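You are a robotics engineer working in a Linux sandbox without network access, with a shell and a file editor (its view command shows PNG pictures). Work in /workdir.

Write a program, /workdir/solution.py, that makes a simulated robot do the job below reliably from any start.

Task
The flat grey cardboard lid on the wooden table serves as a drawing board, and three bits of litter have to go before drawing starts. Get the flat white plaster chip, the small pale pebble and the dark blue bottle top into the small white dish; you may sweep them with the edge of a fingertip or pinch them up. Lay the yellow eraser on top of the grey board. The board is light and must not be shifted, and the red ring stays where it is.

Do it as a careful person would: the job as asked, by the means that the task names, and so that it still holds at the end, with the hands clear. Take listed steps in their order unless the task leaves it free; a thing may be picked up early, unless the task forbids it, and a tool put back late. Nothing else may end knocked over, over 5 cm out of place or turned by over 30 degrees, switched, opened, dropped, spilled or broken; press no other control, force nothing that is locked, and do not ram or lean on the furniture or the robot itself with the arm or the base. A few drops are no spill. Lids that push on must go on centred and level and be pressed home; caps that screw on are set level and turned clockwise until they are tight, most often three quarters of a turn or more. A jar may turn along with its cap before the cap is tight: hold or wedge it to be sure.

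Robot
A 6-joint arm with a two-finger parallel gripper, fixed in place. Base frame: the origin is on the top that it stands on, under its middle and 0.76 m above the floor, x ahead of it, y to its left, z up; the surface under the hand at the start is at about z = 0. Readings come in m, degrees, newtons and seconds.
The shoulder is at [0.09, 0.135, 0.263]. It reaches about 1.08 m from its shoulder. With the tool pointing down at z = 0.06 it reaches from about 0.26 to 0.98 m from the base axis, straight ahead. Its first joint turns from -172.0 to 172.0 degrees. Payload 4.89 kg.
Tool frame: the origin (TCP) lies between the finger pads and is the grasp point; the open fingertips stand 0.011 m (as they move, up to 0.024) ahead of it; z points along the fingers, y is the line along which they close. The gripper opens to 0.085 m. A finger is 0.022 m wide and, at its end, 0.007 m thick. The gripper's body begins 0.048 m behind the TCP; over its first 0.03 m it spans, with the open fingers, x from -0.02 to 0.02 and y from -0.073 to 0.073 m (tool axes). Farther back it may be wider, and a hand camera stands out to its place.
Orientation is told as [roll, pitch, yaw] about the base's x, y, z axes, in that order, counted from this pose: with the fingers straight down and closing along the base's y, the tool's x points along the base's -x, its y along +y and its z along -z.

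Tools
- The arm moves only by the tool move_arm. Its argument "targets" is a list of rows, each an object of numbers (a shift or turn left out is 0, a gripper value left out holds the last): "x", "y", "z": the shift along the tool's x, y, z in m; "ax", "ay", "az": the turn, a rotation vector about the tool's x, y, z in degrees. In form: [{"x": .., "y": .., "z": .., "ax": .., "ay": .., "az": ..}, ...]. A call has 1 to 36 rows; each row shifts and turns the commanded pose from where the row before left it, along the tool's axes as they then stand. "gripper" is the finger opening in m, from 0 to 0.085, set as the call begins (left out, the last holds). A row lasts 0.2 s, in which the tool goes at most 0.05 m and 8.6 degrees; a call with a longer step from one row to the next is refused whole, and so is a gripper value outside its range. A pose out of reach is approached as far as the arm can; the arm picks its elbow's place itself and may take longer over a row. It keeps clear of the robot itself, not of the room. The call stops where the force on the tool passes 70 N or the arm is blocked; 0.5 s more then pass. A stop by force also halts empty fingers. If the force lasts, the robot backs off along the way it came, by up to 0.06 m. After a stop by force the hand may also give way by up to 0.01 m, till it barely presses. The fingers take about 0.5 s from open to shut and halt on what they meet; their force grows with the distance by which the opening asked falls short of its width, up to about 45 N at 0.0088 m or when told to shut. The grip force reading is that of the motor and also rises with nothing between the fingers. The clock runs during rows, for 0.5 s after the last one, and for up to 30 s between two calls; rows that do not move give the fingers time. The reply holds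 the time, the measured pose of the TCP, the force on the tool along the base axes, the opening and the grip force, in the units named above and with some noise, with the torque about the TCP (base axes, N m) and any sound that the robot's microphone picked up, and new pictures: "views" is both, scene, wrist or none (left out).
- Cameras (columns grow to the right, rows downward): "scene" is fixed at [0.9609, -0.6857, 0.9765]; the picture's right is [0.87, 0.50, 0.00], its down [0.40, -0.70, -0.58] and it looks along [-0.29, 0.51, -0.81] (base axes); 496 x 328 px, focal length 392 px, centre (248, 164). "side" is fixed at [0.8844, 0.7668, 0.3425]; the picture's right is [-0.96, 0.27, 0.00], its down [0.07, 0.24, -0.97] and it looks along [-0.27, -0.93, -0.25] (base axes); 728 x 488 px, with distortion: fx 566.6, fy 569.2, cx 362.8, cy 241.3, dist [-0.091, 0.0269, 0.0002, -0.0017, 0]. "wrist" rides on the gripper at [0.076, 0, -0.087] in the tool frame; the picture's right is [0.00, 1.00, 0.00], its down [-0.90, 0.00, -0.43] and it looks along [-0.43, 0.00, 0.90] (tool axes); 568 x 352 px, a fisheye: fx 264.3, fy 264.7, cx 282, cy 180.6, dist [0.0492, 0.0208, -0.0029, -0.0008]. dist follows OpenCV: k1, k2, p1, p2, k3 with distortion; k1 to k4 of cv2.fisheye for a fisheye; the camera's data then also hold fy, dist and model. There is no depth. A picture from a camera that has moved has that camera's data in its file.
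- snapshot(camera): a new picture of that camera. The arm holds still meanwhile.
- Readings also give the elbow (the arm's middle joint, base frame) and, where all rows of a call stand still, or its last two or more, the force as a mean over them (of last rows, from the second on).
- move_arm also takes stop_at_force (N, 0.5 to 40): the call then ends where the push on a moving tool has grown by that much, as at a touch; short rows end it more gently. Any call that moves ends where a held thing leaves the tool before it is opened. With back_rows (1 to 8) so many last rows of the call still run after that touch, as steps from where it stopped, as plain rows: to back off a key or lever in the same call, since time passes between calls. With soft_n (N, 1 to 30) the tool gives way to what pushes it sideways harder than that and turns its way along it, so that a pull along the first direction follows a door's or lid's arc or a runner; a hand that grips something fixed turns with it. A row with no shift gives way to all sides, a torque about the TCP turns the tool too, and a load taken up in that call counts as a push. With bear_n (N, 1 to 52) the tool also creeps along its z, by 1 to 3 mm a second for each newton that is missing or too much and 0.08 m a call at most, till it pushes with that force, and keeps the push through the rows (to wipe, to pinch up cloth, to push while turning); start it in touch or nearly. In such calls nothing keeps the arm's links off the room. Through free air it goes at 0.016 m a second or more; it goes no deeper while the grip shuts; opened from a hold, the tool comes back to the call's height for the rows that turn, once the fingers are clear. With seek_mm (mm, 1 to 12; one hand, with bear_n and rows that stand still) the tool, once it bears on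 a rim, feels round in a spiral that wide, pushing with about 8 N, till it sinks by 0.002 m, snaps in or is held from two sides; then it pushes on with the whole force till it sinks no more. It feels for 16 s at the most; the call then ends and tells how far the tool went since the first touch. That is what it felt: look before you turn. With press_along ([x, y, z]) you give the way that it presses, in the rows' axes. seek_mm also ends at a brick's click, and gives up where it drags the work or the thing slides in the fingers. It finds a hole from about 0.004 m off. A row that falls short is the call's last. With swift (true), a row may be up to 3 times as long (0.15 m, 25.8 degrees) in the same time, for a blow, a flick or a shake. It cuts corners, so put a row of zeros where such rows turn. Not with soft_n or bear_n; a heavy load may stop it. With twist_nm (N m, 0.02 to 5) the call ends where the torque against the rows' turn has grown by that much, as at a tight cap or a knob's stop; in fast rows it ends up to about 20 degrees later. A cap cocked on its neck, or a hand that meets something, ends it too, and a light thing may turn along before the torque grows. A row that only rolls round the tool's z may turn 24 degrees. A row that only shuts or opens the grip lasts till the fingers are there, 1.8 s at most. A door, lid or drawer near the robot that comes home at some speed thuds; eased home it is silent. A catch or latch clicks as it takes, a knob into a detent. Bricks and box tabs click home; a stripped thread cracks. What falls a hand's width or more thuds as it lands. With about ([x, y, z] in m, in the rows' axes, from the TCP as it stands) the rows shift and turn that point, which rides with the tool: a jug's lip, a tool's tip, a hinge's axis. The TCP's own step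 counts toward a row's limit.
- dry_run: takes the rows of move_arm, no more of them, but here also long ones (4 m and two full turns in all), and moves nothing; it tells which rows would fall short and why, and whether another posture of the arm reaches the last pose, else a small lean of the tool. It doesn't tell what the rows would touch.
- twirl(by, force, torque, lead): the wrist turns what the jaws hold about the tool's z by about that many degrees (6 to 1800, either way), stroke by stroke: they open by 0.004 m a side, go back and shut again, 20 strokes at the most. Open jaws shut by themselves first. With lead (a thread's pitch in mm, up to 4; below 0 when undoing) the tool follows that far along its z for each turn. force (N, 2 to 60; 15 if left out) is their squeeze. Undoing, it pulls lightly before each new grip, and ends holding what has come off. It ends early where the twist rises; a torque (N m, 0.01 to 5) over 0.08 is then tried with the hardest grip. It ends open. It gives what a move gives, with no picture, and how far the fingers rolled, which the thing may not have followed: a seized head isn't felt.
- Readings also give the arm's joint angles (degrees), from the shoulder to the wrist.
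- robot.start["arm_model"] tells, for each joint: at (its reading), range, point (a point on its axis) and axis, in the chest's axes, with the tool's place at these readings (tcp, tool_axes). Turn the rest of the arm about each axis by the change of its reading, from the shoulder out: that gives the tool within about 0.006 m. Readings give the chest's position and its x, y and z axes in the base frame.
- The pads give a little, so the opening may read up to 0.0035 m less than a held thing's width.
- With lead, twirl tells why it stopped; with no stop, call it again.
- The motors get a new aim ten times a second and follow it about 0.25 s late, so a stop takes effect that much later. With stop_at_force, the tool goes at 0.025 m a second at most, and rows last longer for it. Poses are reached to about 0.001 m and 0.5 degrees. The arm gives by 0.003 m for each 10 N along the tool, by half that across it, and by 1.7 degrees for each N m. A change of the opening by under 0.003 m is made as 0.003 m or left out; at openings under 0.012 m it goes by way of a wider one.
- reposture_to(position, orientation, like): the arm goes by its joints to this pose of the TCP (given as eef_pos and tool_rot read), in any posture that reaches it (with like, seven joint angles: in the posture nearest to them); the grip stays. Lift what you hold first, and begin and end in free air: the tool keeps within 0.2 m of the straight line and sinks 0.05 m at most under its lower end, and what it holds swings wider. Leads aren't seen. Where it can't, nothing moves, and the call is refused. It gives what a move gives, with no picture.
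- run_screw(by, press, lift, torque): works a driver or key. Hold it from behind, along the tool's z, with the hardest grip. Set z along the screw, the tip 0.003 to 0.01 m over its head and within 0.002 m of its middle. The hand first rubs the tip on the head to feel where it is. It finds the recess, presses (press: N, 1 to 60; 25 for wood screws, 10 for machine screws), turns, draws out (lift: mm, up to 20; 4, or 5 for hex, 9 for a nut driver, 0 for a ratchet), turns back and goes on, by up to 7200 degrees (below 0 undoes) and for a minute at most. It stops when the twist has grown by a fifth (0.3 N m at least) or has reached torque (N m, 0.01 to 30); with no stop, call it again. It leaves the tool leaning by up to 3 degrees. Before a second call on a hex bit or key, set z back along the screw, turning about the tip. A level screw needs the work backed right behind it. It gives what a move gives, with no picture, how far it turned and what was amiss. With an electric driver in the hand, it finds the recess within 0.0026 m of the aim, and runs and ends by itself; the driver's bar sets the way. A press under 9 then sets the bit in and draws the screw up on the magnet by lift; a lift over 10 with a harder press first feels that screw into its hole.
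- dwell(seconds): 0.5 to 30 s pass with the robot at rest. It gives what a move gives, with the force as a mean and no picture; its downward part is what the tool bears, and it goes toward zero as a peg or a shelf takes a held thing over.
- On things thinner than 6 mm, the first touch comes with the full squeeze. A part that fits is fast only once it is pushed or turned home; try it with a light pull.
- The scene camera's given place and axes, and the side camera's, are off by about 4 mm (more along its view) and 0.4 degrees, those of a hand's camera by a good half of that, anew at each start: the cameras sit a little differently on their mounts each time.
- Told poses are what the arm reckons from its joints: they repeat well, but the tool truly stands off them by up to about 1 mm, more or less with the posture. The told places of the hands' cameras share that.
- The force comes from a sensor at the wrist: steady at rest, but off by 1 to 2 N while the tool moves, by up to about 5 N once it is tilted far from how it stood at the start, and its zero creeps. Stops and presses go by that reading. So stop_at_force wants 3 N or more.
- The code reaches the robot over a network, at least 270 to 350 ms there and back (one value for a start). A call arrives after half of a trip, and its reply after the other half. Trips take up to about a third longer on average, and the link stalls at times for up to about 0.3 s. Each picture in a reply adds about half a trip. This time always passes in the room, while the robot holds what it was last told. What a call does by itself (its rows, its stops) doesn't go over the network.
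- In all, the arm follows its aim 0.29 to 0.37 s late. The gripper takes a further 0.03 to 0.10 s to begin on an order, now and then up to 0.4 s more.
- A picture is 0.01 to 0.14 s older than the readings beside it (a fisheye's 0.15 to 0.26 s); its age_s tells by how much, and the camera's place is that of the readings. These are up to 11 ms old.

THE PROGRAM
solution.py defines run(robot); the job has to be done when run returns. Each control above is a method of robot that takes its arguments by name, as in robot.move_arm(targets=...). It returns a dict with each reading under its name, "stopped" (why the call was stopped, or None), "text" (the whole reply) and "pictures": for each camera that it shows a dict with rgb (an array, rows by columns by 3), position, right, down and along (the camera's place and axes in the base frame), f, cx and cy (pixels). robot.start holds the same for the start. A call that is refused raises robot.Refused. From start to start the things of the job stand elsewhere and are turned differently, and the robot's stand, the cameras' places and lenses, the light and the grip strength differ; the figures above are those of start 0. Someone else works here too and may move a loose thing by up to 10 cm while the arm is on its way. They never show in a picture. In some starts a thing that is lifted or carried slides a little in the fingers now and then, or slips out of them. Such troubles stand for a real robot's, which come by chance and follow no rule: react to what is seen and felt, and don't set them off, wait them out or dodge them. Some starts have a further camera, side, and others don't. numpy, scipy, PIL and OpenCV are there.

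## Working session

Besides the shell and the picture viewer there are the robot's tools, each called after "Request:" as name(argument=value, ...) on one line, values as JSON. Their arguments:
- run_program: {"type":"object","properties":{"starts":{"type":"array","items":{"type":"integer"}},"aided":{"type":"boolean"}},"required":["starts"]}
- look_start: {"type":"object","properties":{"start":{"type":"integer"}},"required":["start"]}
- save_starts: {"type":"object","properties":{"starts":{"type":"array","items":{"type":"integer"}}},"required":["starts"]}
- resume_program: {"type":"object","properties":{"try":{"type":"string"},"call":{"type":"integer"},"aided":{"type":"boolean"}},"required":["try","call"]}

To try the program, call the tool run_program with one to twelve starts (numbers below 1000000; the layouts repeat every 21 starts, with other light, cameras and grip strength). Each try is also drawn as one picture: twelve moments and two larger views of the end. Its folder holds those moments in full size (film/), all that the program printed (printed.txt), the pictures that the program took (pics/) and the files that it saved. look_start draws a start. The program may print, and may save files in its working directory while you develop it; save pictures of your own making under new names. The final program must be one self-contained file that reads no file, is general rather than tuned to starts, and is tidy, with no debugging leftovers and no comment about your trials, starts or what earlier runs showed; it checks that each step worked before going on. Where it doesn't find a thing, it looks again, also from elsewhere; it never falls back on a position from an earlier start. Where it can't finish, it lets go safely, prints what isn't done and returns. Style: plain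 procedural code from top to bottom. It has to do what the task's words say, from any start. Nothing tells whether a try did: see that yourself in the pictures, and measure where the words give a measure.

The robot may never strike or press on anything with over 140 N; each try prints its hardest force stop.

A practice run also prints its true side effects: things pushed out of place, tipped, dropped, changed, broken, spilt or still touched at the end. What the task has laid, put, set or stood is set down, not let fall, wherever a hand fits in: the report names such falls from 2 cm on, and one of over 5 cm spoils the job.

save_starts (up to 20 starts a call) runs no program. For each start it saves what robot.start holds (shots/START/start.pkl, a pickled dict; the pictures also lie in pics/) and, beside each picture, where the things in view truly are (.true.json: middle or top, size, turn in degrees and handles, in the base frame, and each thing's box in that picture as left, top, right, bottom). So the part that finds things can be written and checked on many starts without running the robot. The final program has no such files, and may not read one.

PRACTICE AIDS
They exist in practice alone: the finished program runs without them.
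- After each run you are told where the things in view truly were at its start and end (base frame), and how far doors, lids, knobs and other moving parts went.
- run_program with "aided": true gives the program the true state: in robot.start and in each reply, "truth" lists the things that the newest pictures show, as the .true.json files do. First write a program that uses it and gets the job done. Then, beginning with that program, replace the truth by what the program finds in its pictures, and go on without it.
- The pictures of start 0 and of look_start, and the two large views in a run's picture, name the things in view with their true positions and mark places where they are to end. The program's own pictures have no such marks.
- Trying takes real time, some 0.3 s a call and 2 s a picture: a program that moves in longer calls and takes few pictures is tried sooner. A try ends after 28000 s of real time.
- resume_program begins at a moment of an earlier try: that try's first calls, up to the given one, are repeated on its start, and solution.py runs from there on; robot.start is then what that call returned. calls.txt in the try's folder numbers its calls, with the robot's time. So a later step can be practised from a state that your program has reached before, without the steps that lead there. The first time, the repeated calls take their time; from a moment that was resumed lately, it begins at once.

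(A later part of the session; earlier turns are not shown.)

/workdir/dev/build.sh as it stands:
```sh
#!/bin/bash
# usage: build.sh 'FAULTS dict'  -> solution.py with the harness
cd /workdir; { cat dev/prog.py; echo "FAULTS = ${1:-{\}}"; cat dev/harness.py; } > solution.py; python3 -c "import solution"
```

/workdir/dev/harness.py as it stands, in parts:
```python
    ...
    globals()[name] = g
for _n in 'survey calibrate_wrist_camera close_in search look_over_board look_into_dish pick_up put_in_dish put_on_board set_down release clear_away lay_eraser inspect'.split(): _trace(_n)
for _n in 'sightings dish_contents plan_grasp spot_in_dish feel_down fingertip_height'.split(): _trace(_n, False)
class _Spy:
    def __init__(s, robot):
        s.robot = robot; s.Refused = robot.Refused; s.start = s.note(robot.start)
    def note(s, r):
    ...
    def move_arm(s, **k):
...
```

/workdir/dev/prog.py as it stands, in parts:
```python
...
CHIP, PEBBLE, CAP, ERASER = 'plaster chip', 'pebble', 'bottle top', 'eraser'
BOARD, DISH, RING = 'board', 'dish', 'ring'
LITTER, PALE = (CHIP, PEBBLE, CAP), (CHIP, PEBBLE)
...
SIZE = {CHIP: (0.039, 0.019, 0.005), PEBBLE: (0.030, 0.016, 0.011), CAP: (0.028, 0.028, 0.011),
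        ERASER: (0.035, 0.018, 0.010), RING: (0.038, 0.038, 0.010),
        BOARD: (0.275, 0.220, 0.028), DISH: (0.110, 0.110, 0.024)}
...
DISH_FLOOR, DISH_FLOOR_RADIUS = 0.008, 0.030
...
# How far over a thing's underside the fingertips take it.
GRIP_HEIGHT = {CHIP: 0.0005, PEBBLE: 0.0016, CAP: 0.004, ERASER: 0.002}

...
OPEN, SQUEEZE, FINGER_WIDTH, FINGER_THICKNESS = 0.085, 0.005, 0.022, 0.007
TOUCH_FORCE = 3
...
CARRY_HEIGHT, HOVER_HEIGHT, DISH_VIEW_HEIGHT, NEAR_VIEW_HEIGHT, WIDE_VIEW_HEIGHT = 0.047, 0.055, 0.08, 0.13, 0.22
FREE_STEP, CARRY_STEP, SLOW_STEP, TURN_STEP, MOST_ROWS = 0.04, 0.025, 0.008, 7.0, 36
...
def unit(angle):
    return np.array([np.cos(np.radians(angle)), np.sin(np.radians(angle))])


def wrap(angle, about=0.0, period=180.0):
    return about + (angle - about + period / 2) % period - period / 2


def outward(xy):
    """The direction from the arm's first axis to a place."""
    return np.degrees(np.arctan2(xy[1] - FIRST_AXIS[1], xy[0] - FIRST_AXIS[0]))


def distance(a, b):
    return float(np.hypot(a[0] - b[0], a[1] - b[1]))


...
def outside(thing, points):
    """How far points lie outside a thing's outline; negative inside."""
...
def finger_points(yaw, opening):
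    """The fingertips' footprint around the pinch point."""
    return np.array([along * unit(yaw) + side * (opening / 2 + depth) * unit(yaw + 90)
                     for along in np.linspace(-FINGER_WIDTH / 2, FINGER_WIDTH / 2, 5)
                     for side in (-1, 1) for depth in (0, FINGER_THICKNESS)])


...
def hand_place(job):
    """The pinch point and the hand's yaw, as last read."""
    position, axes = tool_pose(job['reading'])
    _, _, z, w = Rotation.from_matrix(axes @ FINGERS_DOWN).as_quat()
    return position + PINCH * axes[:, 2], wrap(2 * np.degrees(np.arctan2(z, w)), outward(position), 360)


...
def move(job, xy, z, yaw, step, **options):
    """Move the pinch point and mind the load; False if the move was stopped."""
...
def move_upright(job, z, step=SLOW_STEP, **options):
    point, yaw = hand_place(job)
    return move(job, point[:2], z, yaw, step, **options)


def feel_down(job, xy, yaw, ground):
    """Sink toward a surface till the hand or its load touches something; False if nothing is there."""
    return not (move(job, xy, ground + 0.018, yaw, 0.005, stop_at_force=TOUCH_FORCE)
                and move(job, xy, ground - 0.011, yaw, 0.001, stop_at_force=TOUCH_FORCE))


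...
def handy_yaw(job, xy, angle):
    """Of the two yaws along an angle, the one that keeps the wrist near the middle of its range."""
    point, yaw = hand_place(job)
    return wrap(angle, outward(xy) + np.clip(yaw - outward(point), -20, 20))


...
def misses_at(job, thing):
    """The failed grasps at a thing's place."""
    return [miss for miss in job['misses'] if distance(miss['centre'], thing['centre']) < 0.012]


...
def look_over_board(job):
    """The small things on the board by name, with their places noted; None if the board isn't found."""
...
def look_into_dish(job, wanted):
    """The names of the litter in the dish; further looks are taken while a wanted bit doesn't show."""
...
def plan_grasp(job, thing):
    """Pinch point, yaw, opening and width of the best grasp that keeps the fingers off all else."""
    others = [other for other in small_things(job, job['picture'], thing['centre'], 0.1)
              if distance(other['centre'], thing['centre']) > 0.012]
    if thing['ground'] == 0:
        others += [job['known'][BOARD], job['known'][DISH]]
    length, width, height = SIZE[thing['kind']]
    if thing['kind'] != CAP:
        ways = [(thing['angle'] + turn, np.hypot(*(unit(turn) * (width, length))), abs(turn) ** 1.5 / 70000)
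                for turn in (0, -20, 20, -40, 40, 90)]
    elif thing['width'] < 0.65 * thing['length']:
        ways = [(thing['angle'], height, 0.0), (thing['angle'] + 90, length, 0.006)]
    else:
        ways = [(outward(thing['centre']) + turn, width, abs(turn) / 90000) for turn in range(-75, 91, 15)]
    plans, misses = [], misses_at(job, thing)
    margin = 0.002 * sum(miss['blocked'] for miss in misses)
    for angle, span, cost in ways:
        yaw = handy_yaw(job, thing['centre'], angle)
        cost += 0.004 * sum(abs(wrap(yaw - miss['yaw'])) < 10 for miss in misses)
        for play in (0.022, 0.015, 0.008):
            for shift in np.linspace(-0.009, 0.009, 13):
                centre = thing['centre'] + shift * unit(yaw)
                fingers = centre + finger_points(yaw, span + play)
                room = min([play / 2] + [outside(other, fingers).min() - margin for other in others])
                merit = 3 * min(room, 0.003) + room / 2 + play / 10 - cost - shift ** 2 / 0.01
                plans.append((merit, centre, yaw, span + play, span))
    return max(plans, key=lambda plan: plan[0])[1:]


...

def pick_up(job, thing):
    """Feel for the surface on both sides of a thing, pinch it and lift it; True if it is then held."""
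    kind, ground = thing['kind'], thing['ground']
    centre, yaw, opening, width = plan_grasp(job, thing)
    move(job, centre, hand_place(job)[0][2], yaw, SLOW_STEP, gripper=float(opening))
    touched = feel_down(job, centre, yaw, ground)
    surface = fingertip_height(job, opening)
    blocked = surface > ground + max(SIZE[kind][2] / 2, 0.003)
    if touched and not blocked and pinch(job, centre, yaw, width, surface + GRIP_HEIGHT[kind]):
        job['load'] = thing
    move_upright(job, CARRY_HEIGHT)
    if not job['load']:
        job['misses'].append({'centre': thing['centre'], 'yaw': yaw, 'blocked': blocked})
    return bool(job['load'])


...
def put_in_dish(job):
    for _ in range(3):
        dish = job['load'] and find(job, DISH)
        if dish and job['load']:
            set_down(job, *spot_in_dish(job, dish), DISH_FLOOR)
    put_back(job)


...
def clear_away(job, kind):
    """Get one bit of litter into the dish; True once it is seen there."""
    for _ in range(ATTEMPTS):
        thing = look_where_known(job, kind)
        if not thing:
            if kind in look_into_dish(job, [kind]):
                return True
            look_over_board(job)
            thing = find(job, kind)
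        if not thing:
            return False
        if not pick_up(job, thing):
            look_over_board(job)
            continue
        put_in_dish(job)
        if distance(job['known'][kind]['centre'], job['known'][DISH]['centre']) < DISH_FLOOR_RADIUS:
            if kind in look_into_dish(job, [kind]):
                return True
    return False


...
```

```bash
cd /workdir && cp dev/prog.py dev/prog_v7.py && python3 - <<'EOF'
s=open('dev/prog.py').read()
s=s.replace('''def pick_up(job, thing):
    """Feel for the surface on both sides of a thing, pinch it and lift it; True if it is then held."""
''','''def wall_room(job, points):
    """How far points on the table stay from the board and the dish."""
    return min(outside(job['known'][kind], points).min() for kind in (BOARD, DISH))


def is_hemmed_in(job, thing):
    """Whether a chip or pebble on the table leaves no room for the fingers at its long sides."""
    if thing['kind'] not in PALE or thing['ground'] > 0:
        return False
    centre, yaw, opening, _ = plan_grasp(job, thing)
    return abs(wrap(yaw - thing['angle'])) > 45 or wall_room(job, centre + finger_points(yaw, opening)) < 0.002


def draw_out(job, thing):
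    """Set the shut fingertips lightly on a hemmed-in thing and draw it into the open."""
    centre, height = thing['centre'], SIZE[thing['kind']][2]
    away = max(range(0, 360, 5), key=lambda angle: wall_room(job, centre + 0.04 * unit(angle)))
    berth = FINGER_WIDTH / 2 + 0.003 * (1 + len(misses_at(job, thing)))
    spot = centre + np.clip(berth - wall_room(job, centre), 0, 0.012) * unit(away)
    yaw = handy_yaw(job, spot, away)
    move(job, spot, hand_place(job)[0][2], yaw, SLOW_STEP, gripper=0.0)
    if feel_down(job, spot, yaw, height) and height / 2 < hand_place(job)[0][2] < height + 0.008:
        move(job, spot + 0.03 * unit(away), hand_place(job)[0][2] - 0.001, yaw, 0.003, stop_at_force=3 * TOUCH_FORCE)
    move_upright(job, CARRY_HEIGHT)
    job['misses'].append({'centre': centre, 'yaw': yaw, 'blocked': False})


def pick_up(job, thing):
    """Feel for the surface on both sides of a thing, pinch it and lift it; True if it is then held."""
''')
s=s.replace('''        if not pick_up(job, thing):
            look_over_board(job)
            continue
        put_in_dish(job)
        if distance(job['known'][kind]['centre'], job['known'][DISH]['centre']) < DISH_FLOOR_RADIUS:
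            if kind in look_into_dish(job, [kind]):
                return True
''','''        if is_hemmed_in(job, thing):
            draw_out(job, thing)
        elif not pick_up(job, thing):
            look_over_board(job)
        else:
            put_in_dish(job)
            at_dish = distance(job['known'][kind]['centre'], job['known'][DISH]['centre']) < DISH_FLOOR_RADIUS
            if at_dish and kind in look_into_dish(job, [kind]):
                return True
''')
open('dev/prog.py','w').write(s)
h=open('dev/harness.py').read()
if 'draw_out' not in h:
    h=h.replace("clear_away lay_eraser inspect'","clear_away lay_eraser inspect draw_out'").replace("feel_down fingertip_height'","feel_down fingertip_height is_hemmed_in'")
    h=h.replace("s.start = s.note(robot.start)","s.start = s.note(robot.start if 'scene' in (robot.start.get('pictures') or {}) else robot.move_arm(targets=[{'z': -0.04}] * 5, gripper=0.085, views='scene'))")
    open('dev/harness.py','w').write(h)
EOF
dev/build.sh "{}"; for k in 8406 8410 8412; do echo $k; grep -n "INJECTED" -A1 runs/027_start$k/dbg.txt | cut -c1-200; done
```

```text
8406
48:  44.2 #22        INJECTED DROP plaster chip
49-  45.6 #23        . 1 {'gripper': '0.009'} [0.4821, -0.3621, 0.0708] [0.0, 0.1, -9.5] F [-0.5, 0.2, -0.1] w 0.0095 0.1  
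--
136: 156.7 #80        INJECTED DROP pebble
137- 158.0 #81        . 1 {'gripper': '0.006'} [0.4332, -0.3758, 0.0707] [-0.3, 0.1, -83.8] F [-0.6, 0.4, -0.3] w 0.0059 0.0  
--
211: 222.6 #116        INJECTED DROP bottle top
212- 224.2 #117        . 1 {'gripper': '0.018'} [0.4484, -0.3582, 0.0702] [-0.1, 0.1, -42.1] F [-0.2, -0.1, -0.3] w 0.0185 0.1  
--
370: 391.2 #202        INJECTED DROP eraser
371- 392.6 #203        . 1 {'gripper': '0.008'} [0.4678, -0.1371, 0.0705] [0.3, -0.2, -22.2] F [-0.3, 0.2, -0.3] w 0.0073 0.0  
8410
48:  46.9 #22        INJECTED DROP plaster chip
49-  48.3 #23        . 1 {'gripper': '0.009'} [0.6767, 0.1077, 0.0709] [0.1, -0.1, -5.4] F [0.2, -0.2, -0.1] w 0.0095 0.1  
--
124: 118.8 #58        INJECTED DROP pebble
125- 120.2 #59        . 1 {'gripper': '0.006'} [0.6903, 0.0859, 0.0711] [-0.3, 0.2, -14.3] F [-0.5, -0.2, 0.4] w 0.0056 0.1  
--
356: 329.2 #165        INJECTED DROP bottle top
357- 330.7 #166        . 1 {'gripper': '0.018'} [0.696, 0.1534, 0.0701] [-0.2, -0.3, 15.7] F [0.6, -0.4, 0.6] w 0.0184 0.1  
--
719: 656.7 #326        INJECTED DROP eraser
720- 658.1 #327        . 1 {'gripper': '0.008'} [0.6136, -0.1984, 0.0713] [0.2, -0.1, -36.1] F [0.4, -0.5, 0.1] w 0.0072 0.0  
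8412
47:  45.1 #22        INJECTED DROP plaster chip
48-  46.5 #23        . 1 {'gripper': '0.009'} [0.5889, -0.2614, 0.0707] [0.1, -0.2, -51.6] F [0.1, 0.1, 0.1] w 0.0092 0.0  
--
123: 111.9 #58        INJECTED DROP pebble
124- 113.3 #59        . 1 {'gripper': '0.006'} [0.5749, -0.2801, 0.0708] [-0.1, -0.4, -64.6] F [0.4, -0.3, 0.5] w 0.0053 0.0  
--
234: 222.2 #112        INJECTED DROP bottle top
235- 223.5 #113        . 1 {'gripper': '0.018'} [0.6384, -0.256, 0.0705] [0.0, 0.2, -23.4] F [0.4, -0.6, 0.5] w 0.018 0.1  
--
315: 294.8 #150        INJECTED DROP eraser
316- 296.2 #151        . 1 {'gripper': '0.008'} [0.4311, -0.4886, 0.071] [-0.2, -0.3, -41.1] F [0.2, 0.3, 0.1] w 0.0076 0.0  
```

Request:
resume_program(try="027_start8410", call=59, aided=true)

```text
start 8410: the program ran to its end; ended at 591 s after 204 calls; force stops 0; side effects: none; picture: runs/039_start8410/film.png
truly, at the start (base frame, m): plaster chip middle [0.812, -0.131, 0.031], turned -144.0 degrees; trinket dish middle [0.568, 0.244, 0.012], turned 160.0 degrees; pebble middle [0.761, -0.042, 0.032], turned -144.0 degrees; bottle top middle [0.872, -0.025, 0.034], turned -144.0 degrees; eraser middle [0.39, -0.286, 0.005], turned -151.0 degrees; shoe box lid middle [0.839, -0.049, 0.014], turned -144.0 degrees
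truly, at the end (base frame, m): plaster chip middle [0.576, 0.234, 0.011], turned -63.0 degrees; trinket dish middle [0.568, 0.244, 0.012], turned 160.0 degrees; pebble middle [0.716, 0.009, 0.004], turned 157.0 degrees; bottle top middle [0.55, 0.252, 0.014], turned -161.0 degrees; eraser middle [0.838, -0.048, 0.033], turned -93.0 degrees; shoe box lid middle [0.839, -0.049, 0.014], turned -144.0 degrees; curtain ring middle [0.46, -0.035, 0.005], turned 135.0 degrees
Not done: the pebble is not seen in the dish.
t 590.4 calls 203 cpu 26
```

Request:
resume_program(try="027_start8412", call=59, aided=true)

```text
start 8412: the program ran to its end; ended at 546 s after 202 calls; force stops 0; side effects: none; picture: runs/040_start8412/film.png
truly, at the start (base frame, m): plaster chip middle [0.442, -0.491, 0.031], turned 155.0 degrees; trinket dish middle [0.652, -0.109, 0.012], turned 45.0 degrees; pebble middle [0.495, -0.403, 0.032], turned 155.0 degrees; bottle top middle [0.563, -0.492, 0.034], turned 155.0 degrees; eraser middle [0.287, -0.512, 0.005], turned 55.0 degrees; shoe box lid middle [0.527, -0.475, 0.014], turned 155.0 degrees
truly, at the end (base frame, m): plaster chip middle [0.653, -0.121, 0.011], turned -102.0 degrees; trinket dish middle [0.652, -0.109, 0.012], turned 45.0 degrees; pebble middle [0.596, -0.363, 0.004], turned -98.0 degrees; bottle top middle [0.642, -0.091, 0.014], turned 163.0 degrees; eraser middle [0.526, -0.475, 0.033], turned 44.0 degrees; shoe box lid middle [0.527, -0.475, 0.014], turned 155.0 degrees; curtain ring middle [0.267, -0.2, 0.005], turned 90.0 degrees
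Not done: the pebble is not seen in the dish.
t 546.1 calls 201 cpu 27
```

Request:
resume_program(try="027_start8406", call=23, aided=true)

```text
start 8406: the program ran to its end; ended at 350 s after 146 calls; force stops 0; side effects: none; picture: runs/041_start8406/film.png
truly, at the start (base frame, m): plaster chip middle [0.436, -0.261, 0.031], turned -45.0 degrees; trinket dish middle [0.488, -0.404, 0.012], turned 136.0 degrees; pebble middle [0.355, -0.325, 0.032], turned -45.0 degrees; bottle top middle [0.322, -0.218, 0.034], turned -45.0 degrees; eraser middle [0.586, -0.025, 0.005], turned -95.0 degrees; shoe box lid middle [0.35, -0.247, 0.014], turned -45.0 degrees
truly, at the end (base frame, m): plaster chip middle [0.48, -0.344, 0.003], turned 95.0 degrees; trinket dish middle [0.489, -0.405, 0.012], turned 135.0 degrees; pebble middle [0.506, -0.408, 0.012], turned 93.0 degrees; bottle top middle [0.487, -0.389, 0.014], turned -79.0 degrees; eraser middle [0.35, -0.247, 0.033], turned -130.0 degrees; shoe box lid middle [0.35, -0.247, 0.014], turned -45.0 degrees; curtain ring middle [0.607, -0.197, 0.005], turned -45.0 degrees
Not done: the plaster chip is not seen in the dish.
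t 350.3 calls 145 cpu 22
```

```bash
cd /workdir && grep -m2 -B8 -A22 "draw_out  " runs/039_start8410/dbg.txt | cut -c1-210 | head -70; echo ======; grep -m2 -B8 -A22 "draw_out  " runs/040_start8412/dbg.txt | cut -c1-210 | head -70
```

```text
 187.0 #27        . 15 {'gripper': '0.085'} [0.7142, 0.0163, 0.1535] [-0.1, -0.4, 55.9] F [-0.3, -0.1, 0.0] w 0.0848 0.1  
 187.0 #28        sightings -> [<pebble [0.716 0.012] a57 g0.0 31x14 s0.979 err [-1.4  2.2] -9deg>]
 189.1 #29        . 2 {'gripper': '0.085'} [0.7149, 0.012, 0.0795] [0.2, 0.2, 56.7] F [-0.1, -0.2, -0.6] w 0.0848 0.0  
 189.1 #30        sightings -> [<pebble [0.716 0.013] a55 g0.0 32x14 s0.974 err [-0.8  3.5] -11deg>]
 189.1 #30      close_in -> <pebble [0.716 0.013] a55 g0.0 32x14 s0.974 err [-0.8  3.5] -11deg>
 189.1 #30    search -> <pebble [0.716 0.013] a55 g0.0 32x14 s0.974 err [-0.8  3.5] -11deg>
 189.1 #30      plan_grasp -> [[0.7088 0.0186] -34.5828 0.038 0.03]
 189.1 #30    is_hemmed_in -> True
 189.1 #30    draw_out  <pebble [0.716 0.013] a55 g0.0 32x14 s0.974 err [-0.8  3.5] -11deg>
 194.2 #31      . 16 {'gripper': '0.0'} [0.7143, 0.0161, 0.0788] [0.1, -0.3, -55.2] F [0.2, 0.0, 0.1] w 0.0 17.0  
 196.4 #32        . 6 {'stop_at_force': '3'} [0.7145, 0.0165, 0.0538] [-0.2, 0.0, -55.1] F [0.0, -0.6, 0.3] w 0.0 16.5  
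 202.0 #33        . 30 {'stop_at_force': '3'} [0.7143, 0.017, 0.0342] [0.5, 0.1, -55.1] F [1.0, -1.0, 0.1] w 0.0 16.8 stopped in row 23: the force on the tool changed by as much  
 202.0 #33      feel_down -> True
 205.0 #34      . 10 {'stop_at_force': '9'} [0.696, 0.0406, 0.033] [-0.2, 0.0, -55.1] F [0.7, -0.5, 0.0] w 0.0 17.2  
 207.1 #35      . 5  [0.696, 0.0406, 0.0713] [-0.2, 0.0, -55.1] F [-0.2, 0.4, 0.0] w 0.0 16.7  
 207.1 #35    close_in  <pebble [0.716 0.013] a55 g0.0 32x14 s0.974 err [-0.8  3.5] -12deg>
 208.3 #36      . 1  [0.6959, 0.0406, 0.0795] [-0.2, 0.0, -55.1] F [0.4, -0.1, -0.5] w 0.0 16.6  
 212.7 #37      . 16 {'gripper': '0.085'} [0.716, 0.0144, 0.1553] [0.2, -0.4, 55.8] F [0.3, 0.1, -0.6] w 0.0851 0.0  
 212.7 #38      sightings -> [<pebble [0.716 0.013] a58 g0.0 30x14 s0.966 err [-1.5  2.6] -9deg>]
 214.8 #39      . 2 {'gripper': '0.085'} [0.716, 0.0115, 0.0786] [-0.3, 0.0, 57.7] F [0.4, 0.1, 0.4] w 0.0851 0.1  
 214.8 #40      sightings -> [<pebble [0.716 0.014] a54 g0.0 31x14 s0.956 err [-0.7  4.1] -13deg>]
 214.8 #40    close_in -> <pebble [0.716 0.014] a54 g0.0 31x14 s0.956 err [-0.7  4.1] -13deg>
 214.8 #40      plan_grasp -> [[0.709  0.0194] -35.813 0.038 0.03]
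 214.8 #40    is_hemmed_in -> True
 214.8 #40    draw_out  <pebble [0.716 0.014] a54 g0.0 31x14 s0.956 err [-0.7  4.1] -13deg>
 220.0 #41      . 17 {'gripper': '0.0'} [0.7126, 0.0192, 0.0783] [-0.1, 0.0, -55.1] F [-0.1, 0.1, 0.0] w 0.0 16.9  
 222.3 #42        . 6 {'stop_at_force': '3'} [0.713, 0.0194, 0.0538] [-0.1, 0.0, -55.1] F [0.1, -0.3, 0.6] w 0.0 17.0  
 227.9 #43        . 30 {'stop_at_force': '3'} [0.7128, 0.0193, 0.034] [-0.1, 0.0, -55.0] F [0.3, -0.4, 1.0] w 0.0 17.2 stopped in row 23: the force on the tool changed by as much  
 227.9 #43      feel_down -> True
 231.2 #44      . 11 {'stop_at_force': '9'} [0.696, 0.0439, 0.0331] [-0.1, 0.0, -55.1] F [-0.3, -0.2, 0.3] w 0.0 17.3  
 233.2 #45      . 5  [0.695, 0.0441, 0.0706] [0.3, -0.3, -55.1] F [-0.1, -0.6, -0.8] w 0.0 17.3  
 233.2 #45    close_in  <pebble [0.716 0.014] a54 g0.0 31x14 s0.956 err [0.3 5.1] -13deg>
 234.7 #46      . 2  [0.695, 0.0432, 0.0793] [0.2, 0.4, -55.0] F [0.4, 0.2, -0.4] w 0.0 17.0  
 238.9 #47      . 16 {'gripper': '0.085'} [0.7167, 0.0149, 0.1551] [-0.1, -0.1, 54.0] F [0.0, -0.9, -0.4] w 0.0848 0.1  
 238.9 #48      sightings -> [<pebble [0.715 0.012] a57 g0.0 31x15 s0.984 err [-1.3  3. ] -10deg>]
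 241.1 #49      . 2 {'gripper': '0.085'} [0.7145, 0.0117, 0.0797] [0.0, 0.4, 57.4] F [0.4, -0.1, 0.1] w 0.0848 0.0  
 241.1 #50      sightings -> [<pebble [0.716 0.013] a55 g0.0 32x15 s0.986 err [-0.2  4.3] -12deg>]
 241.1 #50    close_in -> <pebble [0.716 0.013] a55 g0.0 32x15 s0.986 err [-0.2  4.3] -12deg>
 241.1 #50      plan_grasp -> [[0.7084 0.0185] -35.2657 0.038 0.03]
 241.1 #50    is_hemmed_in -> True
 241.1 #50    draw_out  <pebble [0.716 0.013] a55 g0.0 32x15 s0.986 err [-0.2  4.3] -12deg>
 246.2 #51      . 17 {'gripper': '0.0'} [0.7104, 0.0209, 0.0786] [0.1, 0.1, -55.1] F [-0.8, -0.8, -0.4] w 0.0 17.6  
 248.5 #52        . 6 {'stop_at_force': '3'} [0.7103, 0.0214, 0.0536] [0.1, 0.1, -55.0] F [-0.1, -1.0, 0.4] w 0.0 16.3  
 253.9 #53        . 30 {'stop_at_force': '3'} [0.7105, 0.0215, 0.0344] [0.1, 0.1, -55.0] F [0.3, -0.2, 0.7] w 0.0 17.5 stopped in row 23: the force on the tool changed by as much  
 253.9 #53      feel_down -> True
 257.0 #54      . 10 {'stop_at_force': '9'} [0.6935, 0.0459, 0.0332] [-0.2, -0.4, -55.0] F [0.9, -1.1, 0.0] w 0.0 16.8  
 259.0 #55      . 5  [0.6929, 0.0461, 0.0711] [0.1, 0.0, -55.0] F [-0.4, -0.1, 0.3] w 0.0 17.0  
======
 171.0 #25        . 13 {'gripper': '0.085'} [0.5995, -0.3627, 0.1542] [-0.1, -0.3, -39.8] F [0.6, -0.2, 0.8] w 0.0852 0.1  
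 171.0 #26        sightings -> [<pebble [ 0.597 -0.364] a152 g0.0 28x15 s0.952 err [0.5 1.3] -8deg>]
 172.9 #27        . 2 {'gripper': '0.085'} [0.5961, -0.3634, 0.0797] [0.3, 0.3, -27.6] F [0.4, 0.2, 0.5] w 0.0852 0.0  
 172.9 #28        sightings -> [<pebble [ 0.596 -0.363] a151 g0.0 27x15 s0.830 err [0.  1.6] -9deg>]
 172.9 #28      close_in -> <pebble [ 0.596 -0.363] a151 g0.0 27x15 s0.830 err [0.  1.6] -9deg>
 172.9 #28    search -> <pebble [ 0.596 -0.363] a151 g0.0 27x15 s0.830 err [0.  1.6] -9deg>
 172.9 #28      plan_grasp -> [[ 0.5975 -0.3608] 61.1869 0.052 0.03]
 172.9 #28    is_hemmed_in -> True
 172.9 #28    draw_out  <pebble [ 0.596 -0.363] a151 g0.0 27x15 s0.830 err [0.  1.6] -9deg>
 177.1 #29      . 13 {'gripper': '0.0'} [0.5962, -0.3637, 0.0787] [0.0, -0.3, -114.7] F [0.3, 0.0, 0.2] w 0.0 31.7  
 179.2 #30        . 6 {'stop_at_force': '3'} [0.5961, -0.3632, 0.0542] [0.2, 0.1, -115.1] F [0.3, -0.1, 0.3] w 0.0 32.6  
 184.7 #31        . 30 {'stop_at_force': '3'} [0.5966, -0.3634, 0.0338] [0.2, 0.1, -115.1] F [0.3, 0.1, 1.5] w 0.0 32.4 stopped in row 23: the force on the tool changed by as much  
 184.7 #31      feel_down -> True
 187.7 #32      . 10 {'stop_at_force': '9'} [0.6085, -0.3362, 0.033] [-0.3, -0.1, -115.1] F [0.0, -0.3, 0.7] w 0.0 32.7  
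 189.6 #33      . 5  [0.6078, -0.3357, 0.0714] [-0.3, -0.1, -115.1] F [0.8, 0.3, -0.2] w 0.0 32.5  
 189.6 #33    close_in  <pebble [ 0.596 -0.363] a151 g0.0 27x15 s0.830 err [0.  1.6] -11deg>
 190.8 #34      . 1  [0.6076, -0.3359, 0.0795] [0.4, 0.2, -115.1] F [0.1, -0.1, 0.0] w 0.0 32.4  
 194.4 #35      . 13 {'gripper': '0.085'} [0.596, -0.3635, 0.1552] [0.0, 0.2, -28.7] F [0.5, 0.0, 0.0] w 0.0848 0.1  
 194.4 #36      sightings -> [<pebble [ 0.597 -0.363] a154 g0.0 28x14 s0.945 err [0.7 1.5] -8deg>]
 196.4 #37      . 2 {'gripper': '0.085'} [0.5973, -0.3632, 0.0789] [-0.1, 0.0, -25.7] F [0.1, 0.5, 0.8] w 0.0848 0.2  
 196.4 #38      sightings -> [<pebble [ 0.596 -0.364] a152 g0.0 27x14 s0.864 err [0.4 1.4] -10deg>]
 196.4 #38    close_in -> <pebble [ 0.596 -0.364] a152 g0.0 27x14 s0.864 err [0.4 1.4] -10deg>
 196.4 #38      plan_grasp -> [[ 0.5964 -0.3636] -27.835 0.024 0.016]
 196.4 #38    is_hemmed_in -> True
 196.4 #38    draw_out  <pebble [ 0.596 -0.364] a152 g0.0 27x14 s0.864 err [0.4 1.4] -10deg>
 200.5 #39      . 13 {'gripper': '0.0'} [0.5969, -0.3642, 0.0785] [0.1, 0.0, -115.0] F [0.5, 0.1, 1.1] w 0.0 34.5  
 202.7 #40        . 6 {'stop_at_force': '3'} [0.5962, -0.3633, 0.0536] [0.1, 0.0, -115.1] F [0.4, 0.3, 0.7] w 0.0 34.1  
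 208.0 #41        . 30 {'stop_at_force': '3'} [0.5963, -0.3633, 0.034] [0.1, 0.0, -115.1] F [0.8, 0.0, 1.6] w 0.0 33.8 stopped in row 23: the force on the tool changed by as much  
 208.0 #41      feel_down -> True
 210.9 #42      . 10 {'stop_at_force': '9'} [0.6089, -0.3365, 0.0332] [0.1, 0.0, -115.1] F [0.8, -0.6, 0.2] w 0.0 33.8  
 212.9 #43      . 5  [0.6087, -0.3363, 0.0711] [0.1, 0.0, -115.1] F [0.4, 0.4, -0.6] w 0.0 33.6  
 212.9 #43    close_in  <pebble [ 0.596 -0.364] a152 g0.0 27x14 s0.864 err [0.4 0.4] -14deg>
 214.3 #44      . 2  [0.6088, -0.3363, 0.0796] [-0.4, 0.3, -115.1] F [0.3, 0.3, -0.1] w 0.0 34.2  
 217.9 #45      . 13 {'gripper': '0.085'} [0.5966, -0.3634, 0.1531] [-0.1, -0.3, -27.9] F [0.7, 0.2, -0.2] w 0.0848 0.1  
 217.9 #46      sightings -> [<pebble [ 0.597 -0.363] a158 g0.0 28x15 s0.969 err [0.6 0.5] -8deg>]
 219.8 #47      . 2 {'gripper': '0.085'} [0.5964, -0.3634, 0.0793] [-0.2, 0.2, -22.1] F [0.3, 0.1, 0.6] w 0.0848 0.1  
 219.8 #48      sightings -> [<pebble [ 0.596 -0.363] a156 g0.0 27x15 s0.848 err [0.2 1.1] -10deg>]
 219.8 #48    close_in -> <pebble [ 0.596 -0.363] a156 g0.0 27x15 s0.848 err [0.2 1.1] -10deg>
 219.8 #48      plan_grasp -> [[ 0.5962 -0.3629] -23.7085 0.024 0.016]
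 219.8 #48    is_hemmed_in -> True
 219.8 #48    draw_out  <pebble [ 0.596 -0.363] a156 g0.0 27x15 s0.848 err [0.2 1.1] -10deg>
 224.0 #49      . 13 {'gripper': '0.0'} [0.5964, -0.3632, 0.0798] [0.1, -0.1, 64.9] F [0.2, -0.3, 0.9] w 0.0 34.0  
 226.2 #50        . 6 {'stop_at_force': '3'} [0.5965, -0.3635, 0.0534] [0.1, -0.1, 64.9] F [1.2, 0.1, 0.9] w 0.0 34.0  
 231.3 #51        . 30 {'stop_at_force': '3'} [0.5967, -0.3635, 0.0338] [-0.3, 0.1, 64.9] F [0.3, 0.0, 1.0] w 0.0 33.8 stopped in row 22: the force on the tool changed by as much  
 231.3 #51      feel_down -> True
 234.5 #52      . 11 {'stop_at_force': '9'} [0.6082, -0.3351, 0.0331] [0.1, -0.1, 64.9] F [0.3, -0.4, 0.3] w 0.0 34.1  
 236.5 #53      . 5  [0.6082, -0.335, 0.0705] [0.1, -0.1, 64.9] F [0.8, 0.2, -0.5] w 0.0 34.0  
```

```bash
cd /workdir && cp dev/prog_v7.py dev/prog.py && python3 - <<'EOF'
s=open('dev/prog.py').read()
old='''    length, width, height = SIZE[thing['kind']]
    if thing['kind'] != CAP:
        ways = [(thing['angle'] + turn, np.hypot(*(unit(turn) * (width, length))), abs(turn) ** 1.5 / 70000)
                for turn in (0, -20, 20, -40, 40, 90)]
    elif thing['width'] < 0.65 * thing['length']:
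        ways = [(thing['angle'], height, 0.0), (thing['angle'] + 90, length, 0.006)]
    else:
        ways = [(outward(thing['centre']) + turn, width, abs(turn) / 90000) for turn in range(-75, 91, 15)]
'''
new='''    length, width, height = SIZE[thing['kind']]
    turns = range(-80, 91, 10)
    if thing['kind'] != CAP:
        ways = [(thing['angle'] + turn, np.hypot(*(unit(turn) * (width, length))), abs(turn) ** 1.5 / 70000)
                for turn in turns]
    elif thing['width'] < 0.65 * thing['length']:
        ways = [(thing['angle'], height, 0.0), (thing['angle'] + 90, length, 0.006)]
    else:
        ways = [(outward(thing['centre']) + turn, width, abs(turn) / 90000) for turn in turns]
'''
assert old in s
s=s.replace(old,new)
s=s.replace("sum(abs(wrap(yaw - miss['yaw'])) < 10 for miss in misses)","sum(abs(wrap(yaw - miss['yaw'])) < 15 for miss in misses)")
open('dev/prog.py','w').write(s)
h=open('dev/harness.py').read()
h=h.replace(" draw_out'","'").replace(" is_hemmed_in'","'")
open('dev/harness.py','w').write(h)
EOF
dev/build.sh "{}"
```

```text
(no output)
```

Request:
resume_program(try="027_start8410", call=59, aided=true)

```text
start 8410: the program ran to its end; ended at 334 s after 96 calls; force stops 0; side effects: none; picture: runs/042_start8410/film.png
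truly, at the start (base frame, m): plaster chip middle [0.812, -0.131, 0.031], turned -144.0 degrees; trinket dish middle [0.568, 0.244, 0.012], turned 160.0 degrees; pebble middle [0.761, -0.042, 0.032], turned -144.0 degrees; bottle top middle [0.872, -0.025, 0.034], turned -144.0 degrees; eraser middle [0.39, -0.286, 0.005], turned -151.0 degrees; shoe box lid middle [0.839, -0.049, 0.014], turned -144.0 degrees
truly, at the end (base frame, m): plaster chip middle [0.578, 0.236, 0.011], turned -61.0 degrees; trinket dish middle [0.569, 0.246, 0.012], turned 162.0 degrees; pebble middle [0.565, 0.27, 0.014], turned 22.0 degrees; bottle top middle [0.549, 0.245, 0.014], turned -131.0 degrees; eraser middle [0.845, -0.05, 0.033], turned -94.0 degrees; shoe box lid middle [0.846, -0.054, 0.014], turned -143.0 degrees
Done: the litter is in the dish and the eraser lies on the board.
t 333.5 calls 95 cpu 11
```

Request:
resume_program(try="027_start8412", call=59, aided=true)

```text
start 8412: the program ran to its end; ended at 414 s after 139 calls; force stops 1, the hardest at 70 N; side effects: none; picture: runs/043_start8412/film.png
truly, at the start (base frame, m): plaster chip middle [0.442, -0.491, 0.031], turned 155.0 degrees; trinket dish middle [0.652, -0.109, 0.012], turned 45.0 degrees; pebble middle [0.495, -0.403, 0.032], turned 155.0 degrees; bottle top middle [0.563, -0.492, 0.034], turned 155.0 degrees; eraser middle [0.287, -0.512, 0.005], turned 55.0 degrees; shoe box lid middle [0.527, -0.475, 0.014], turned 155.0 degrees
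truly, at the end (base frame, m): plaster chip middle [0.653, -0.121, 0.011], turned -102.0 degrees; trinket dish middle [0.652, -0.109, 0.012], turned 45.0 degrees; pebble middle [0.666, -0.098, 0.012], turned 129.0 degrees; bottle top middle [0.639, -0.093, 0.014], turned 156.0 degrees; eraser middle [0.527, -0.474, 0.033], turned 45.0 degrees; shoe box lid middle [0.527, -0.475, 0.014], turned 155.0 degrees; curtain ring middle [0.267, -0.2, 0.005], turned 90.0 degrees
The pebble slipped out of the fingers.
The pebble slipped out of the fingers.
Done: the litter is in the dish and the eraser lies on the board.
t 413.9 calls 138 cpu 14
```

```bash
cd /workdir && for d in runs/042_start8410 runs/043_start8412; do echo == $d; grep -A12 "pick_up  <pebble" $d/dbg.txt | grep -vE "fingertip_height|feel_down" | cut -c1-190 | head -44; done
```

```text
== runs/042_start8410
 188.2 #30    pick_up  <pebble [0.716 0.014] a54 g0.0 32x14 s0.964 err [-1.   4.4] -12deg>
 188.2 #30      plan_grasp -> [[0.7135 0.0181] -55.9986 0.0507 0.0287]
 193.4 #31      . 17 {'gripper': '0.0507'} [0.7135, 0.0177, 0.079] [-0.2, -0.1, -55.8] F [0.2, -0.5, -0.3] w 0.0508 0.2  
 196.0 #32        . 8 {'stop_at_force': '3'} [0.7141, 0.018, 0.0425] [0.1, -0.4, -56.2] F [0.1, -0.1, 0.1] w 0.0508 0.0  
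 201.9 #33        . 30 {'stop_at_force': '3'} [0.7139, 0.0186, 0.0204] [0.0, 0.4, -55.7] F [0.9, -0.4, 0.5] w 0.0511 0.0 stopped in row 25: the force on the tool changed by as much  
 203.2 #34      . 1  [0.7131, 0.0178, 0.0251] [0.1, -0.2, -56.0] F [0.0, 0.2, -0.2] w 0.0508 0.1  
 204.6 #35      . 1 {'gripper': '0.0237'} [0.7133, 0.0177, 0.025] [0.1, -0.2, -56.0] F [0.1, 0.1, -0.3] w 0.0239 0.1  
== runs/043_start8412
 173.7 #28    pick_up  <pebble [ 0.597 -0.363] a152 g0.0 27x14 s0.843 err [0.6 1.7] -8deg>
 173.7 #28      plan_grasp -> [[ 0.5976 -0.3604] -108.4337 0.0517 0.0297]
 177.7 #29      . 12 {'gripper': '0.0517'} [0.5972, -0.3607, 0.0793] [-0.1, 0.0, -108.6] F [0.4, 0.0, 0.6] w 0.0524 0.1  
 180.3 #30        . 8 {'stop_at_force': '3'} [0.5973, -0.3606, 0.0421] [-0.1, 0.0, -108.5] F [0.6, 0.4, 1.0] w 0.0524 0.0  
 185.9 #31        . 29 {'stop_at_force': '3'} [0.5973, -0.3608, 0.0205] [-0.1, 0.0, -108.5] F [0.6, 0.3, 1.1] w 0.0524 0.1 stopped in row 24: the force on the tool changed by as much  
 187.1 #32      . 1  [0.598, -0.3604, 0.0249] [-0.1, 0.0, -108.5] F [0.7, 0.1, 0.0] w 0.0524 0.1  
 188.7 #33      . 1 {'gripper': '0.0247'} [0.5982, -0.3608, 0.0271] [0.6, -0.4, -108.5] F [0.6, -0.7, 3.8] w 0.0244 1.0  
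--
 217.7 #46    pick_up  <pebble [ 0.603 -0.369] a151 g0.0 27x15 s0.838 err [0.4 1.3] -10deg>
 217.7 #46      plan_grasp -> [[ 0.6053 -0.3664] 51.4695 0.0517 0.0297]
 221.8 #47      . 12 {'gripper': '0.0517'} [0.6046, -0.367, 0.0788] [-0.1, 0.0, 51.4] F [0.2, -0.2, 0.5] w 0.052 0.1  
 224.3 #48        . 8 {'stop_at_force': '3'} [0.6056, -0.3665, 0.0426] [-0.1, 0.0, 51.3] F [0.2, -0.4, 0.8] w 0.052 0.1  
 230.2 #49        . 30 {'stop_at_force': '3'} [0.6054, -0.3664, 0.0205] [0.0, 0.0, 51.8] F [0.7, -0.3, 1.3] w 0.052 0.7 stopped in row 25: the force on the tool changed by as much  
 231.4 #50      . 1  [0.6053, -0.3661, 0.0249] [0.0, 0.0, 51.3] F [0.2, -0.2, -0.1] w 0.052 0.0  
 232.7 #51      . 1 {'gripper': '0.0247'} [0.6047, -0.3661, 0.0274] [-0.2, 0.1, 51.3] F [-1.0, 0.4, 5.0] w 0.0236 5.4  
--
 249.4 #61    pick_up  <pebble [ 0.607 -0.371] a157 g0.0 28x15 s0.688 err [-0.3  1.1] -8deg>
 249.4 #61      plan_grasp -> [[ 0.6078 -0.3681] -112.8307 0.052 0.03]
 253.4 #62      . 12 {'gripper': '0.052'} [0.6074, -0.3682, 0.0791] [0.2, -0.1, -112.9] F [0.3, 0.1, 0.0] w 0.0524 0.1  
 256.0 #63        . 8 {'stop_at_force': '3'} [0.6072, -0.3682, 0.0424] [0.2, -0.1, -112.9] F [0.5, -0.1, 0.4] w 0.0524 0.0  
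 261.8 #64        . 30 {'stop_at_force': '3'} [0.6074, -0.3686, 0.0205] [-0.2, 0.1, -112.9] F [0.0, 0.7, 1.5] w 0.0524 0.0 stopped in row 25: the force on the tool changed by as much  
 263.0 #65      . 1  [0.6082, -0.3678, 0.0244] [0.2, -0.1, -112.9] F [0.2, 0.2, -0.4] w 0.0524 0.1  
 264.6 #66      . 1 {'gripper': '0.025'} [0.6077, -0.3678, 0.0275] [0.4, -0.2, -112.9] F [-0.7, 0.2, 4.7] w 0.024 5.0  
--
 282.0 #77    pick_up  <pebble [ 0.623 -0.361] a129 g0.0 27x15 s0.948 err [0.8 0.8] 11deg>
 282.0 #77      plan_grasp -> [[ 0.6228 -0.3612] -51.0818 0.031 0.016]
 284.5 #78      . 1 {'gripper': '0.031'} [0.622, -0.3612, 0.0795] [-0.2, -0.1, -51.2] F [0.5, -0.3, 0.4] w 0.0312 0.1  
 287.1 #79        . 8 {'stop_at_force': '3'} [0.6233, -0.3613, 0.0417] [-0.2, -0.1, -51.2] F [0.5, -0.1, 0.2] w 0.0312 0.1  
 292.1 #80        . 29 {'stop_at_force': '3'} [0.6236, -0.3614, 0.0236] [0.3, 0.4, -51.2] F [0.4, -0.2, 1.0] w 0.0312 0.1 stopped in row 21: the force on the tool changed by as much  
 293.2 #81      . 1  [0.6222, -0.3613, 0.0258] [0.3, -0.1, -51.2] F [0.8, 0.4, 0.6] w 0.0312 0.2  
 294.8 #82      . 1 {'gripper': '0.011'} [0.6224, -0.3612, 0.0261] [0.0, -0.1, -51.2] F [0.3, 0.2, 0.0] w 0.0151 22.5  
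 297.0 #83      . 6  [0.6225, -0.3609, 0.0708] [0.0, -0.1, -51.2] F [0.6, 0.3, -0.6] w 0.0151 23.0  
 297.0 #83    pick_up -> True
```

```bash
cd /workdir && sed -i 's/PEBBLE: 0.0016, CAP: 0.004/PEBBLE: 0.0007, CAP: 0.004/' dev/prog.py && grep -n "^GRIP_HEIGHT" dev/prog.py && dev/build.sh "{}"
```

```text
25:GRIP_HEIGHT = {CHIP: 0.0005, PEBBLE: 0.0007, CAP: 0.004, ERASER: 0.002}
```

Request:
resume_program(try="027_start8410", call=59, aided=true)

```text
start 8410: the program ran to its end; ended at 343 s after 100 calls; force stops 0; side effects: none; picture: runs/044_start8410/film.png
truly, at the start (base frame, m): plaster chip middle [0.812, -0.131, 0.031], turned -144.0 degrees; trinket dish middle [0.568, 0.244, 0.012], turned 160.0 degrees; pebble middle [0.761, -0.042, 0.032], turned -144.0 degrees; bottle top middle [0.872, -0.025, 0.034], turned -144.0 degrees; eraser middle [0.39, -0.286, 0.005], turned -151.0 degrees; shoe box lid middle [0.839, -0.049, 0.014], turned -144.0 degrees
truly, at the end (base frame, m): plaster chip middle [0.577, 0.237, 0.011], turned -62.0 degrees; trinket dish middle [0.568, 0.246, 0.012], turned 161.0 degrees; pebble middle [0.564, 0.27, 0.014], turned 23.0 degrees; bottle top middle [0.548, 0.246, 0.016], turned -131.0 degrees; eraser middle [0.842, -0.051, 0.033], turned -94.0 degrees; shoe box lid middle [0.844, -0.054, 0.014], turned -143.0 degrees
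Done: the litter is in the dish and the eraser lies on the board.
t 342.7 calls 99 cpu 10
```

Request:
resume_program(try="027_start8412", call=59, aided=true)

```text
start 8412: the program ran to its end; ended at 343 s after 109 calls; force stops 0; side effects: none; picture: runs/045_start8412/film.png
truly, at the start (base frame, m): plaster chip middle [0.442, -0.491, 0.031], turned 155.0 degrees; trinket dish middle [0.652, -0.109, 0.012], turned 45.0 degrees; pebble middle [0.495, -0.403, 0.032], turned 155.0 degrees; bottle top middle [0.563, -0.492, 0.034], turned 155.0 degrees; eraser middle [0.287, -0.512, 0.005], turned 55.0 degrees; shoe box lid middle [0.527, -0.475, 0.014], turned 155.0 degrees
truly, at the end (base frame, m): plaster chip middle [0.653, -0.121, 0.011], turned -102.0 degrees; trinket dish middle [0.652, -0.109, 0.012], turned 45.0 degrees; pebble middle [0.667, -0.095, 0.012], turned -26.0 degrees; bottle top middle [0.638, -0.093, 0.014], turned 171.0 degrees; eraser middle [0.526, -0.474, 0.033], turned 44.0 degrees; shoe box lid middle [0.527, -0.475, 0.014], turned 155.0 degrees; curtain ring middle [0.267, -0.2, 0.005], turned 90.0 degrees
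The pebble slipped out of the fingers.
Done: the litter is in the dish and the eraser lies on the board.
t 342.6 calls 108 cpu 9
```

```bash
cd /workdir && for d in runs/044_start8410 runs/045_start8412; do echo == $d; grep -A22 "pick_up  <pebble" $d/dbg.txt | grep -vE "fingertip_height|feel_down" | cut -c1-190 | head -44; done
```

```text
== runs/044_start8410
 191.4 #33    pick_up  <pebble [0.716 0.014] a56 g0.0 32x14 s0.961 err [-0.9  4.2] -10deg>
 191.4 #33      plan_grasp -> [[0.7135 0.0179] -54.274 0.0507 0.0287]
 196.4 #34      . 16 {'gripper': '0.0507'} [0.7142, 0.0176, 0.079] [0.1, -0.2, -54.4] F [0.3, -0.5, -0.5] w 0.0508 0.1  
 199.1 #35        . 8 {'stop_at_force': '3'} [0.7129, 0.0178, 0.0423] [0.1, -0.2, -54.3] F [-0.2, -0.1, 0.1] w 0.0508 0.0  
 205.1 #36        . 30 {'stop_at_force': '3'} [0.7132, 0.0181, 0.0206] [0.0, 0.5, -54.3] F [0.2, -0.1, 1.4] w 0.0511 0.5 stopped in row 25: the force on the tool changed by as much  
 206.3 #37      . 1  [0.7134, 0.018, 0.024] [0.0, -0.2, -54.3] F [-0.3, -1.0, 0.3] w 0.0508 0.1  
 207.8 #38      . 1 {'gripper': '0.0237'} [0.7133, 0.018, 0.0242] [0.0, -0.2, -54.3] F [-0.6, -0.9, 0.3] w 0.0239 0.7  
 209.2 #39      . 1 {'gripper': '0.0187'} [0.7133, 0.0181, 0.0244] [0.0, -0.2, -54.3] F [-0.4, -0.5, 1.0] w 0.0193 0.1  
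 209.2 #40      TRUTH shoe box lid [0.841, -0.05, 0.014] -> [0.844, -0.054, 0.014] tilt 0
 211.3 #40      . 1 {'gripper': '0.0137'} [0.7133, 0.0181, 0.024] [0.0, -0.2, -54.3] F [-0.5, -1.3, 1.1] w 0.014 0.1  
 212.6 #41      . 1  [0.713, 0.0182, 0.0249] [0.0, -0.3, -54.3] F [0.1, -1.3, 0.1] w 0.0137 0.0  
 218.7 #42      . 1 {'gripper': '0.0087'} [0.713, 0.0183, 0.0251] [0.0, 0.3, -54.3] F [0.6, -0.7, 0.3] w 0.0115 1.7  
== runs/045_start8412
 172.3 #28    pick_up  <pebble [ 0.596 -0.363] a150 g0.0 27x14 s0.872 err [0.3 1.6] -10deg>
 172.3 #28      plan_grasp -> [[ 0.5973 -0.3606] -109.6276 0.0517 0.0297]
 176.3 #29      . 12 {'gripper': '0.0517'} [0.5975, -0.3611, 0.0792] [0.0, -0.4, -109.7] F [0.1, 0.0, 0.5] w 0.0524 0.1  
 178.9 #30        . 8 {'stop_at_force': '3'} [0.5971, -0.3601, 0.0423] [0.2, 0.0, -109.7] F [0.3, -0.3, 0.8] w 0.0524 0.0  
 184.8 #31        . 30 {'stop_at_force': '3'} [0.5973, -0.3605, 0.0205] [0.1, 0.0, -109.7] F [0.5, 0.3, 1.3] w 0.0524 0.1 stopped in row 25: the force on the tool changed by as much  
 185.9 #32      . 1  [0.5976, -0.3605, 0.0237] [0.1, 0.0, -109.7] F [0.2, -0.2, 0.3] w 0.0524 0.0  
 188.3 #33      . 1 {'gripper': '0.0247'} [0.5987, -0.3609, 0.0269] [0.3, -0.1, -109.7] F [0.2, 0.1, 2.2] w 0.0256 0.6 stopped in row 1: the held thing left the tool; the commande 
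 189.7 #34      . 1 {'gripper': '0.0197'} [0.5987, -0.3613, 0.0307] [0.5, -0.2, -109.7] F [-2.6, 1.7, 9.5] w 0.0184 9.2  
 191.0 #35      . 1 {'gripper': '0.0147'} [0.5988, -0.3615, 0.0311] [0.6, -0.2, -109.7] F [-3.1, 3.0, 11.4] w 0.018 17.5  
 192.7 #36      . 6  [0.5989, -0.3612, 0.0554] [-0.2, 0.2, -109.7] F [0.3, 0.2, 0.1] w 0.0156 0.1 stopped in row 5: the held thing left the tool; the commande 
 194.1 #37      . 1 {'gripper': '0.0106'} [0.5989, -0.3612, 0.0553] [-0.2, 0.3, -109.7] F [0.7, 0.1, 0.0] w 0.0108 0.1  
 194.1 #37    pick_up -> False
 194.1 #37    look_over_board 
 194.1 #37      close_in  <board [ 0.527 -0.474] a154 g0.0 275x220 s0.747 err [-0.3  0.6] -0deg>
 195.7 #38        . 3  [0.5985, -0.3612, 0.0791] [0.2, 0.0, -109.7] F [0.8, 0.1, 0.1] w 0.0108 0.1  
--
 204.9 #44    pick_up  <pebble [ 0.606 -0.368] a148 g0.0 27x15 s0.611 err [0.7 0.8] -10deg>
 204.9 #44      plan_grasp -> [[ 0.6059 -0.3637] -91.72 0.0352 0.0272]
 208.5 #45      . 10 {'gripper': '0.0352'} [0.6056, -0.3642, 0.08] [-0.4, -0.1, -91.8] F [0.5, -0.2, 0.3] w 0.0355 0.0  
 211.1 #46        . 8 {'stop_at_force': '3'} [0.6063, -0.3633, 0.0428] [0.3, -0.1, -91.8] F [0.1, 0.1, 0.7] w 0.0355 0.0  
 216.5 #47        . 30 {'stop_at_force': '3'} [0.6063, -0.3633, 0.023] [0.0, 0.2, -91.8] F [0.4, -0.2, 1.0] w 0.0355 0.1 stopped in row 23: the force on the tool changed by as much  
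 217.7 #48      . 1  [0.6064, -0.3633, 0.024] [-0.1, -0.4, -91.7] F [0.4, 0.3, 0.5] w 0.0355 0.1  
 219.0 #49      . 1 {'gripper': '0.0222'} [0.6063, -0.3633, 0.024] [0.0, -0.3, -91.7] F [0.3, 0.0, 0.5] w 0.0228 0.3  
 220.2 #50      . 1  [0.6057, -0.3639, 0.0248] [-0.1, -0.3, -91.7] F [0.5, 0.1, 0.5] w 0.0228 0.0  
 221.6 #51      . 1 {'gripper': '0.0172'} [0.6057, -0.364, 0.0248] [-0.4, 0.1, -91.7] F [0.5, 0.4, -0.1] w 0.0168 0.0  
 222.9 #52      . 1 {'gripper': '0.0122'} [0.6057, -0.364, 0.0248] [-0.4, 0.1, -91.7] F [0.4, 0.3, 0.1] w 0.0156 20.6  
 225.1 #53      . 6  [0.6054, -0.3639, 0.0709] [0.3, 0.1, -91.7] F [0.6, -0.1, 0.0] w 0.0156 19.9  
 225.1 #53    pick_up -> True
 225.1 #53    put_in_dish 
 225.1 #53      close_in  <dish [ 0.652 -0.109] a0 g0.0 110x110 s0.900 err [0.1 0.2] 45deg>
 225.1 #54        TRUTH pebble [0.607, -0.368, 0.05] -> [0.685, -0.113, 0.05] tilt 169
```

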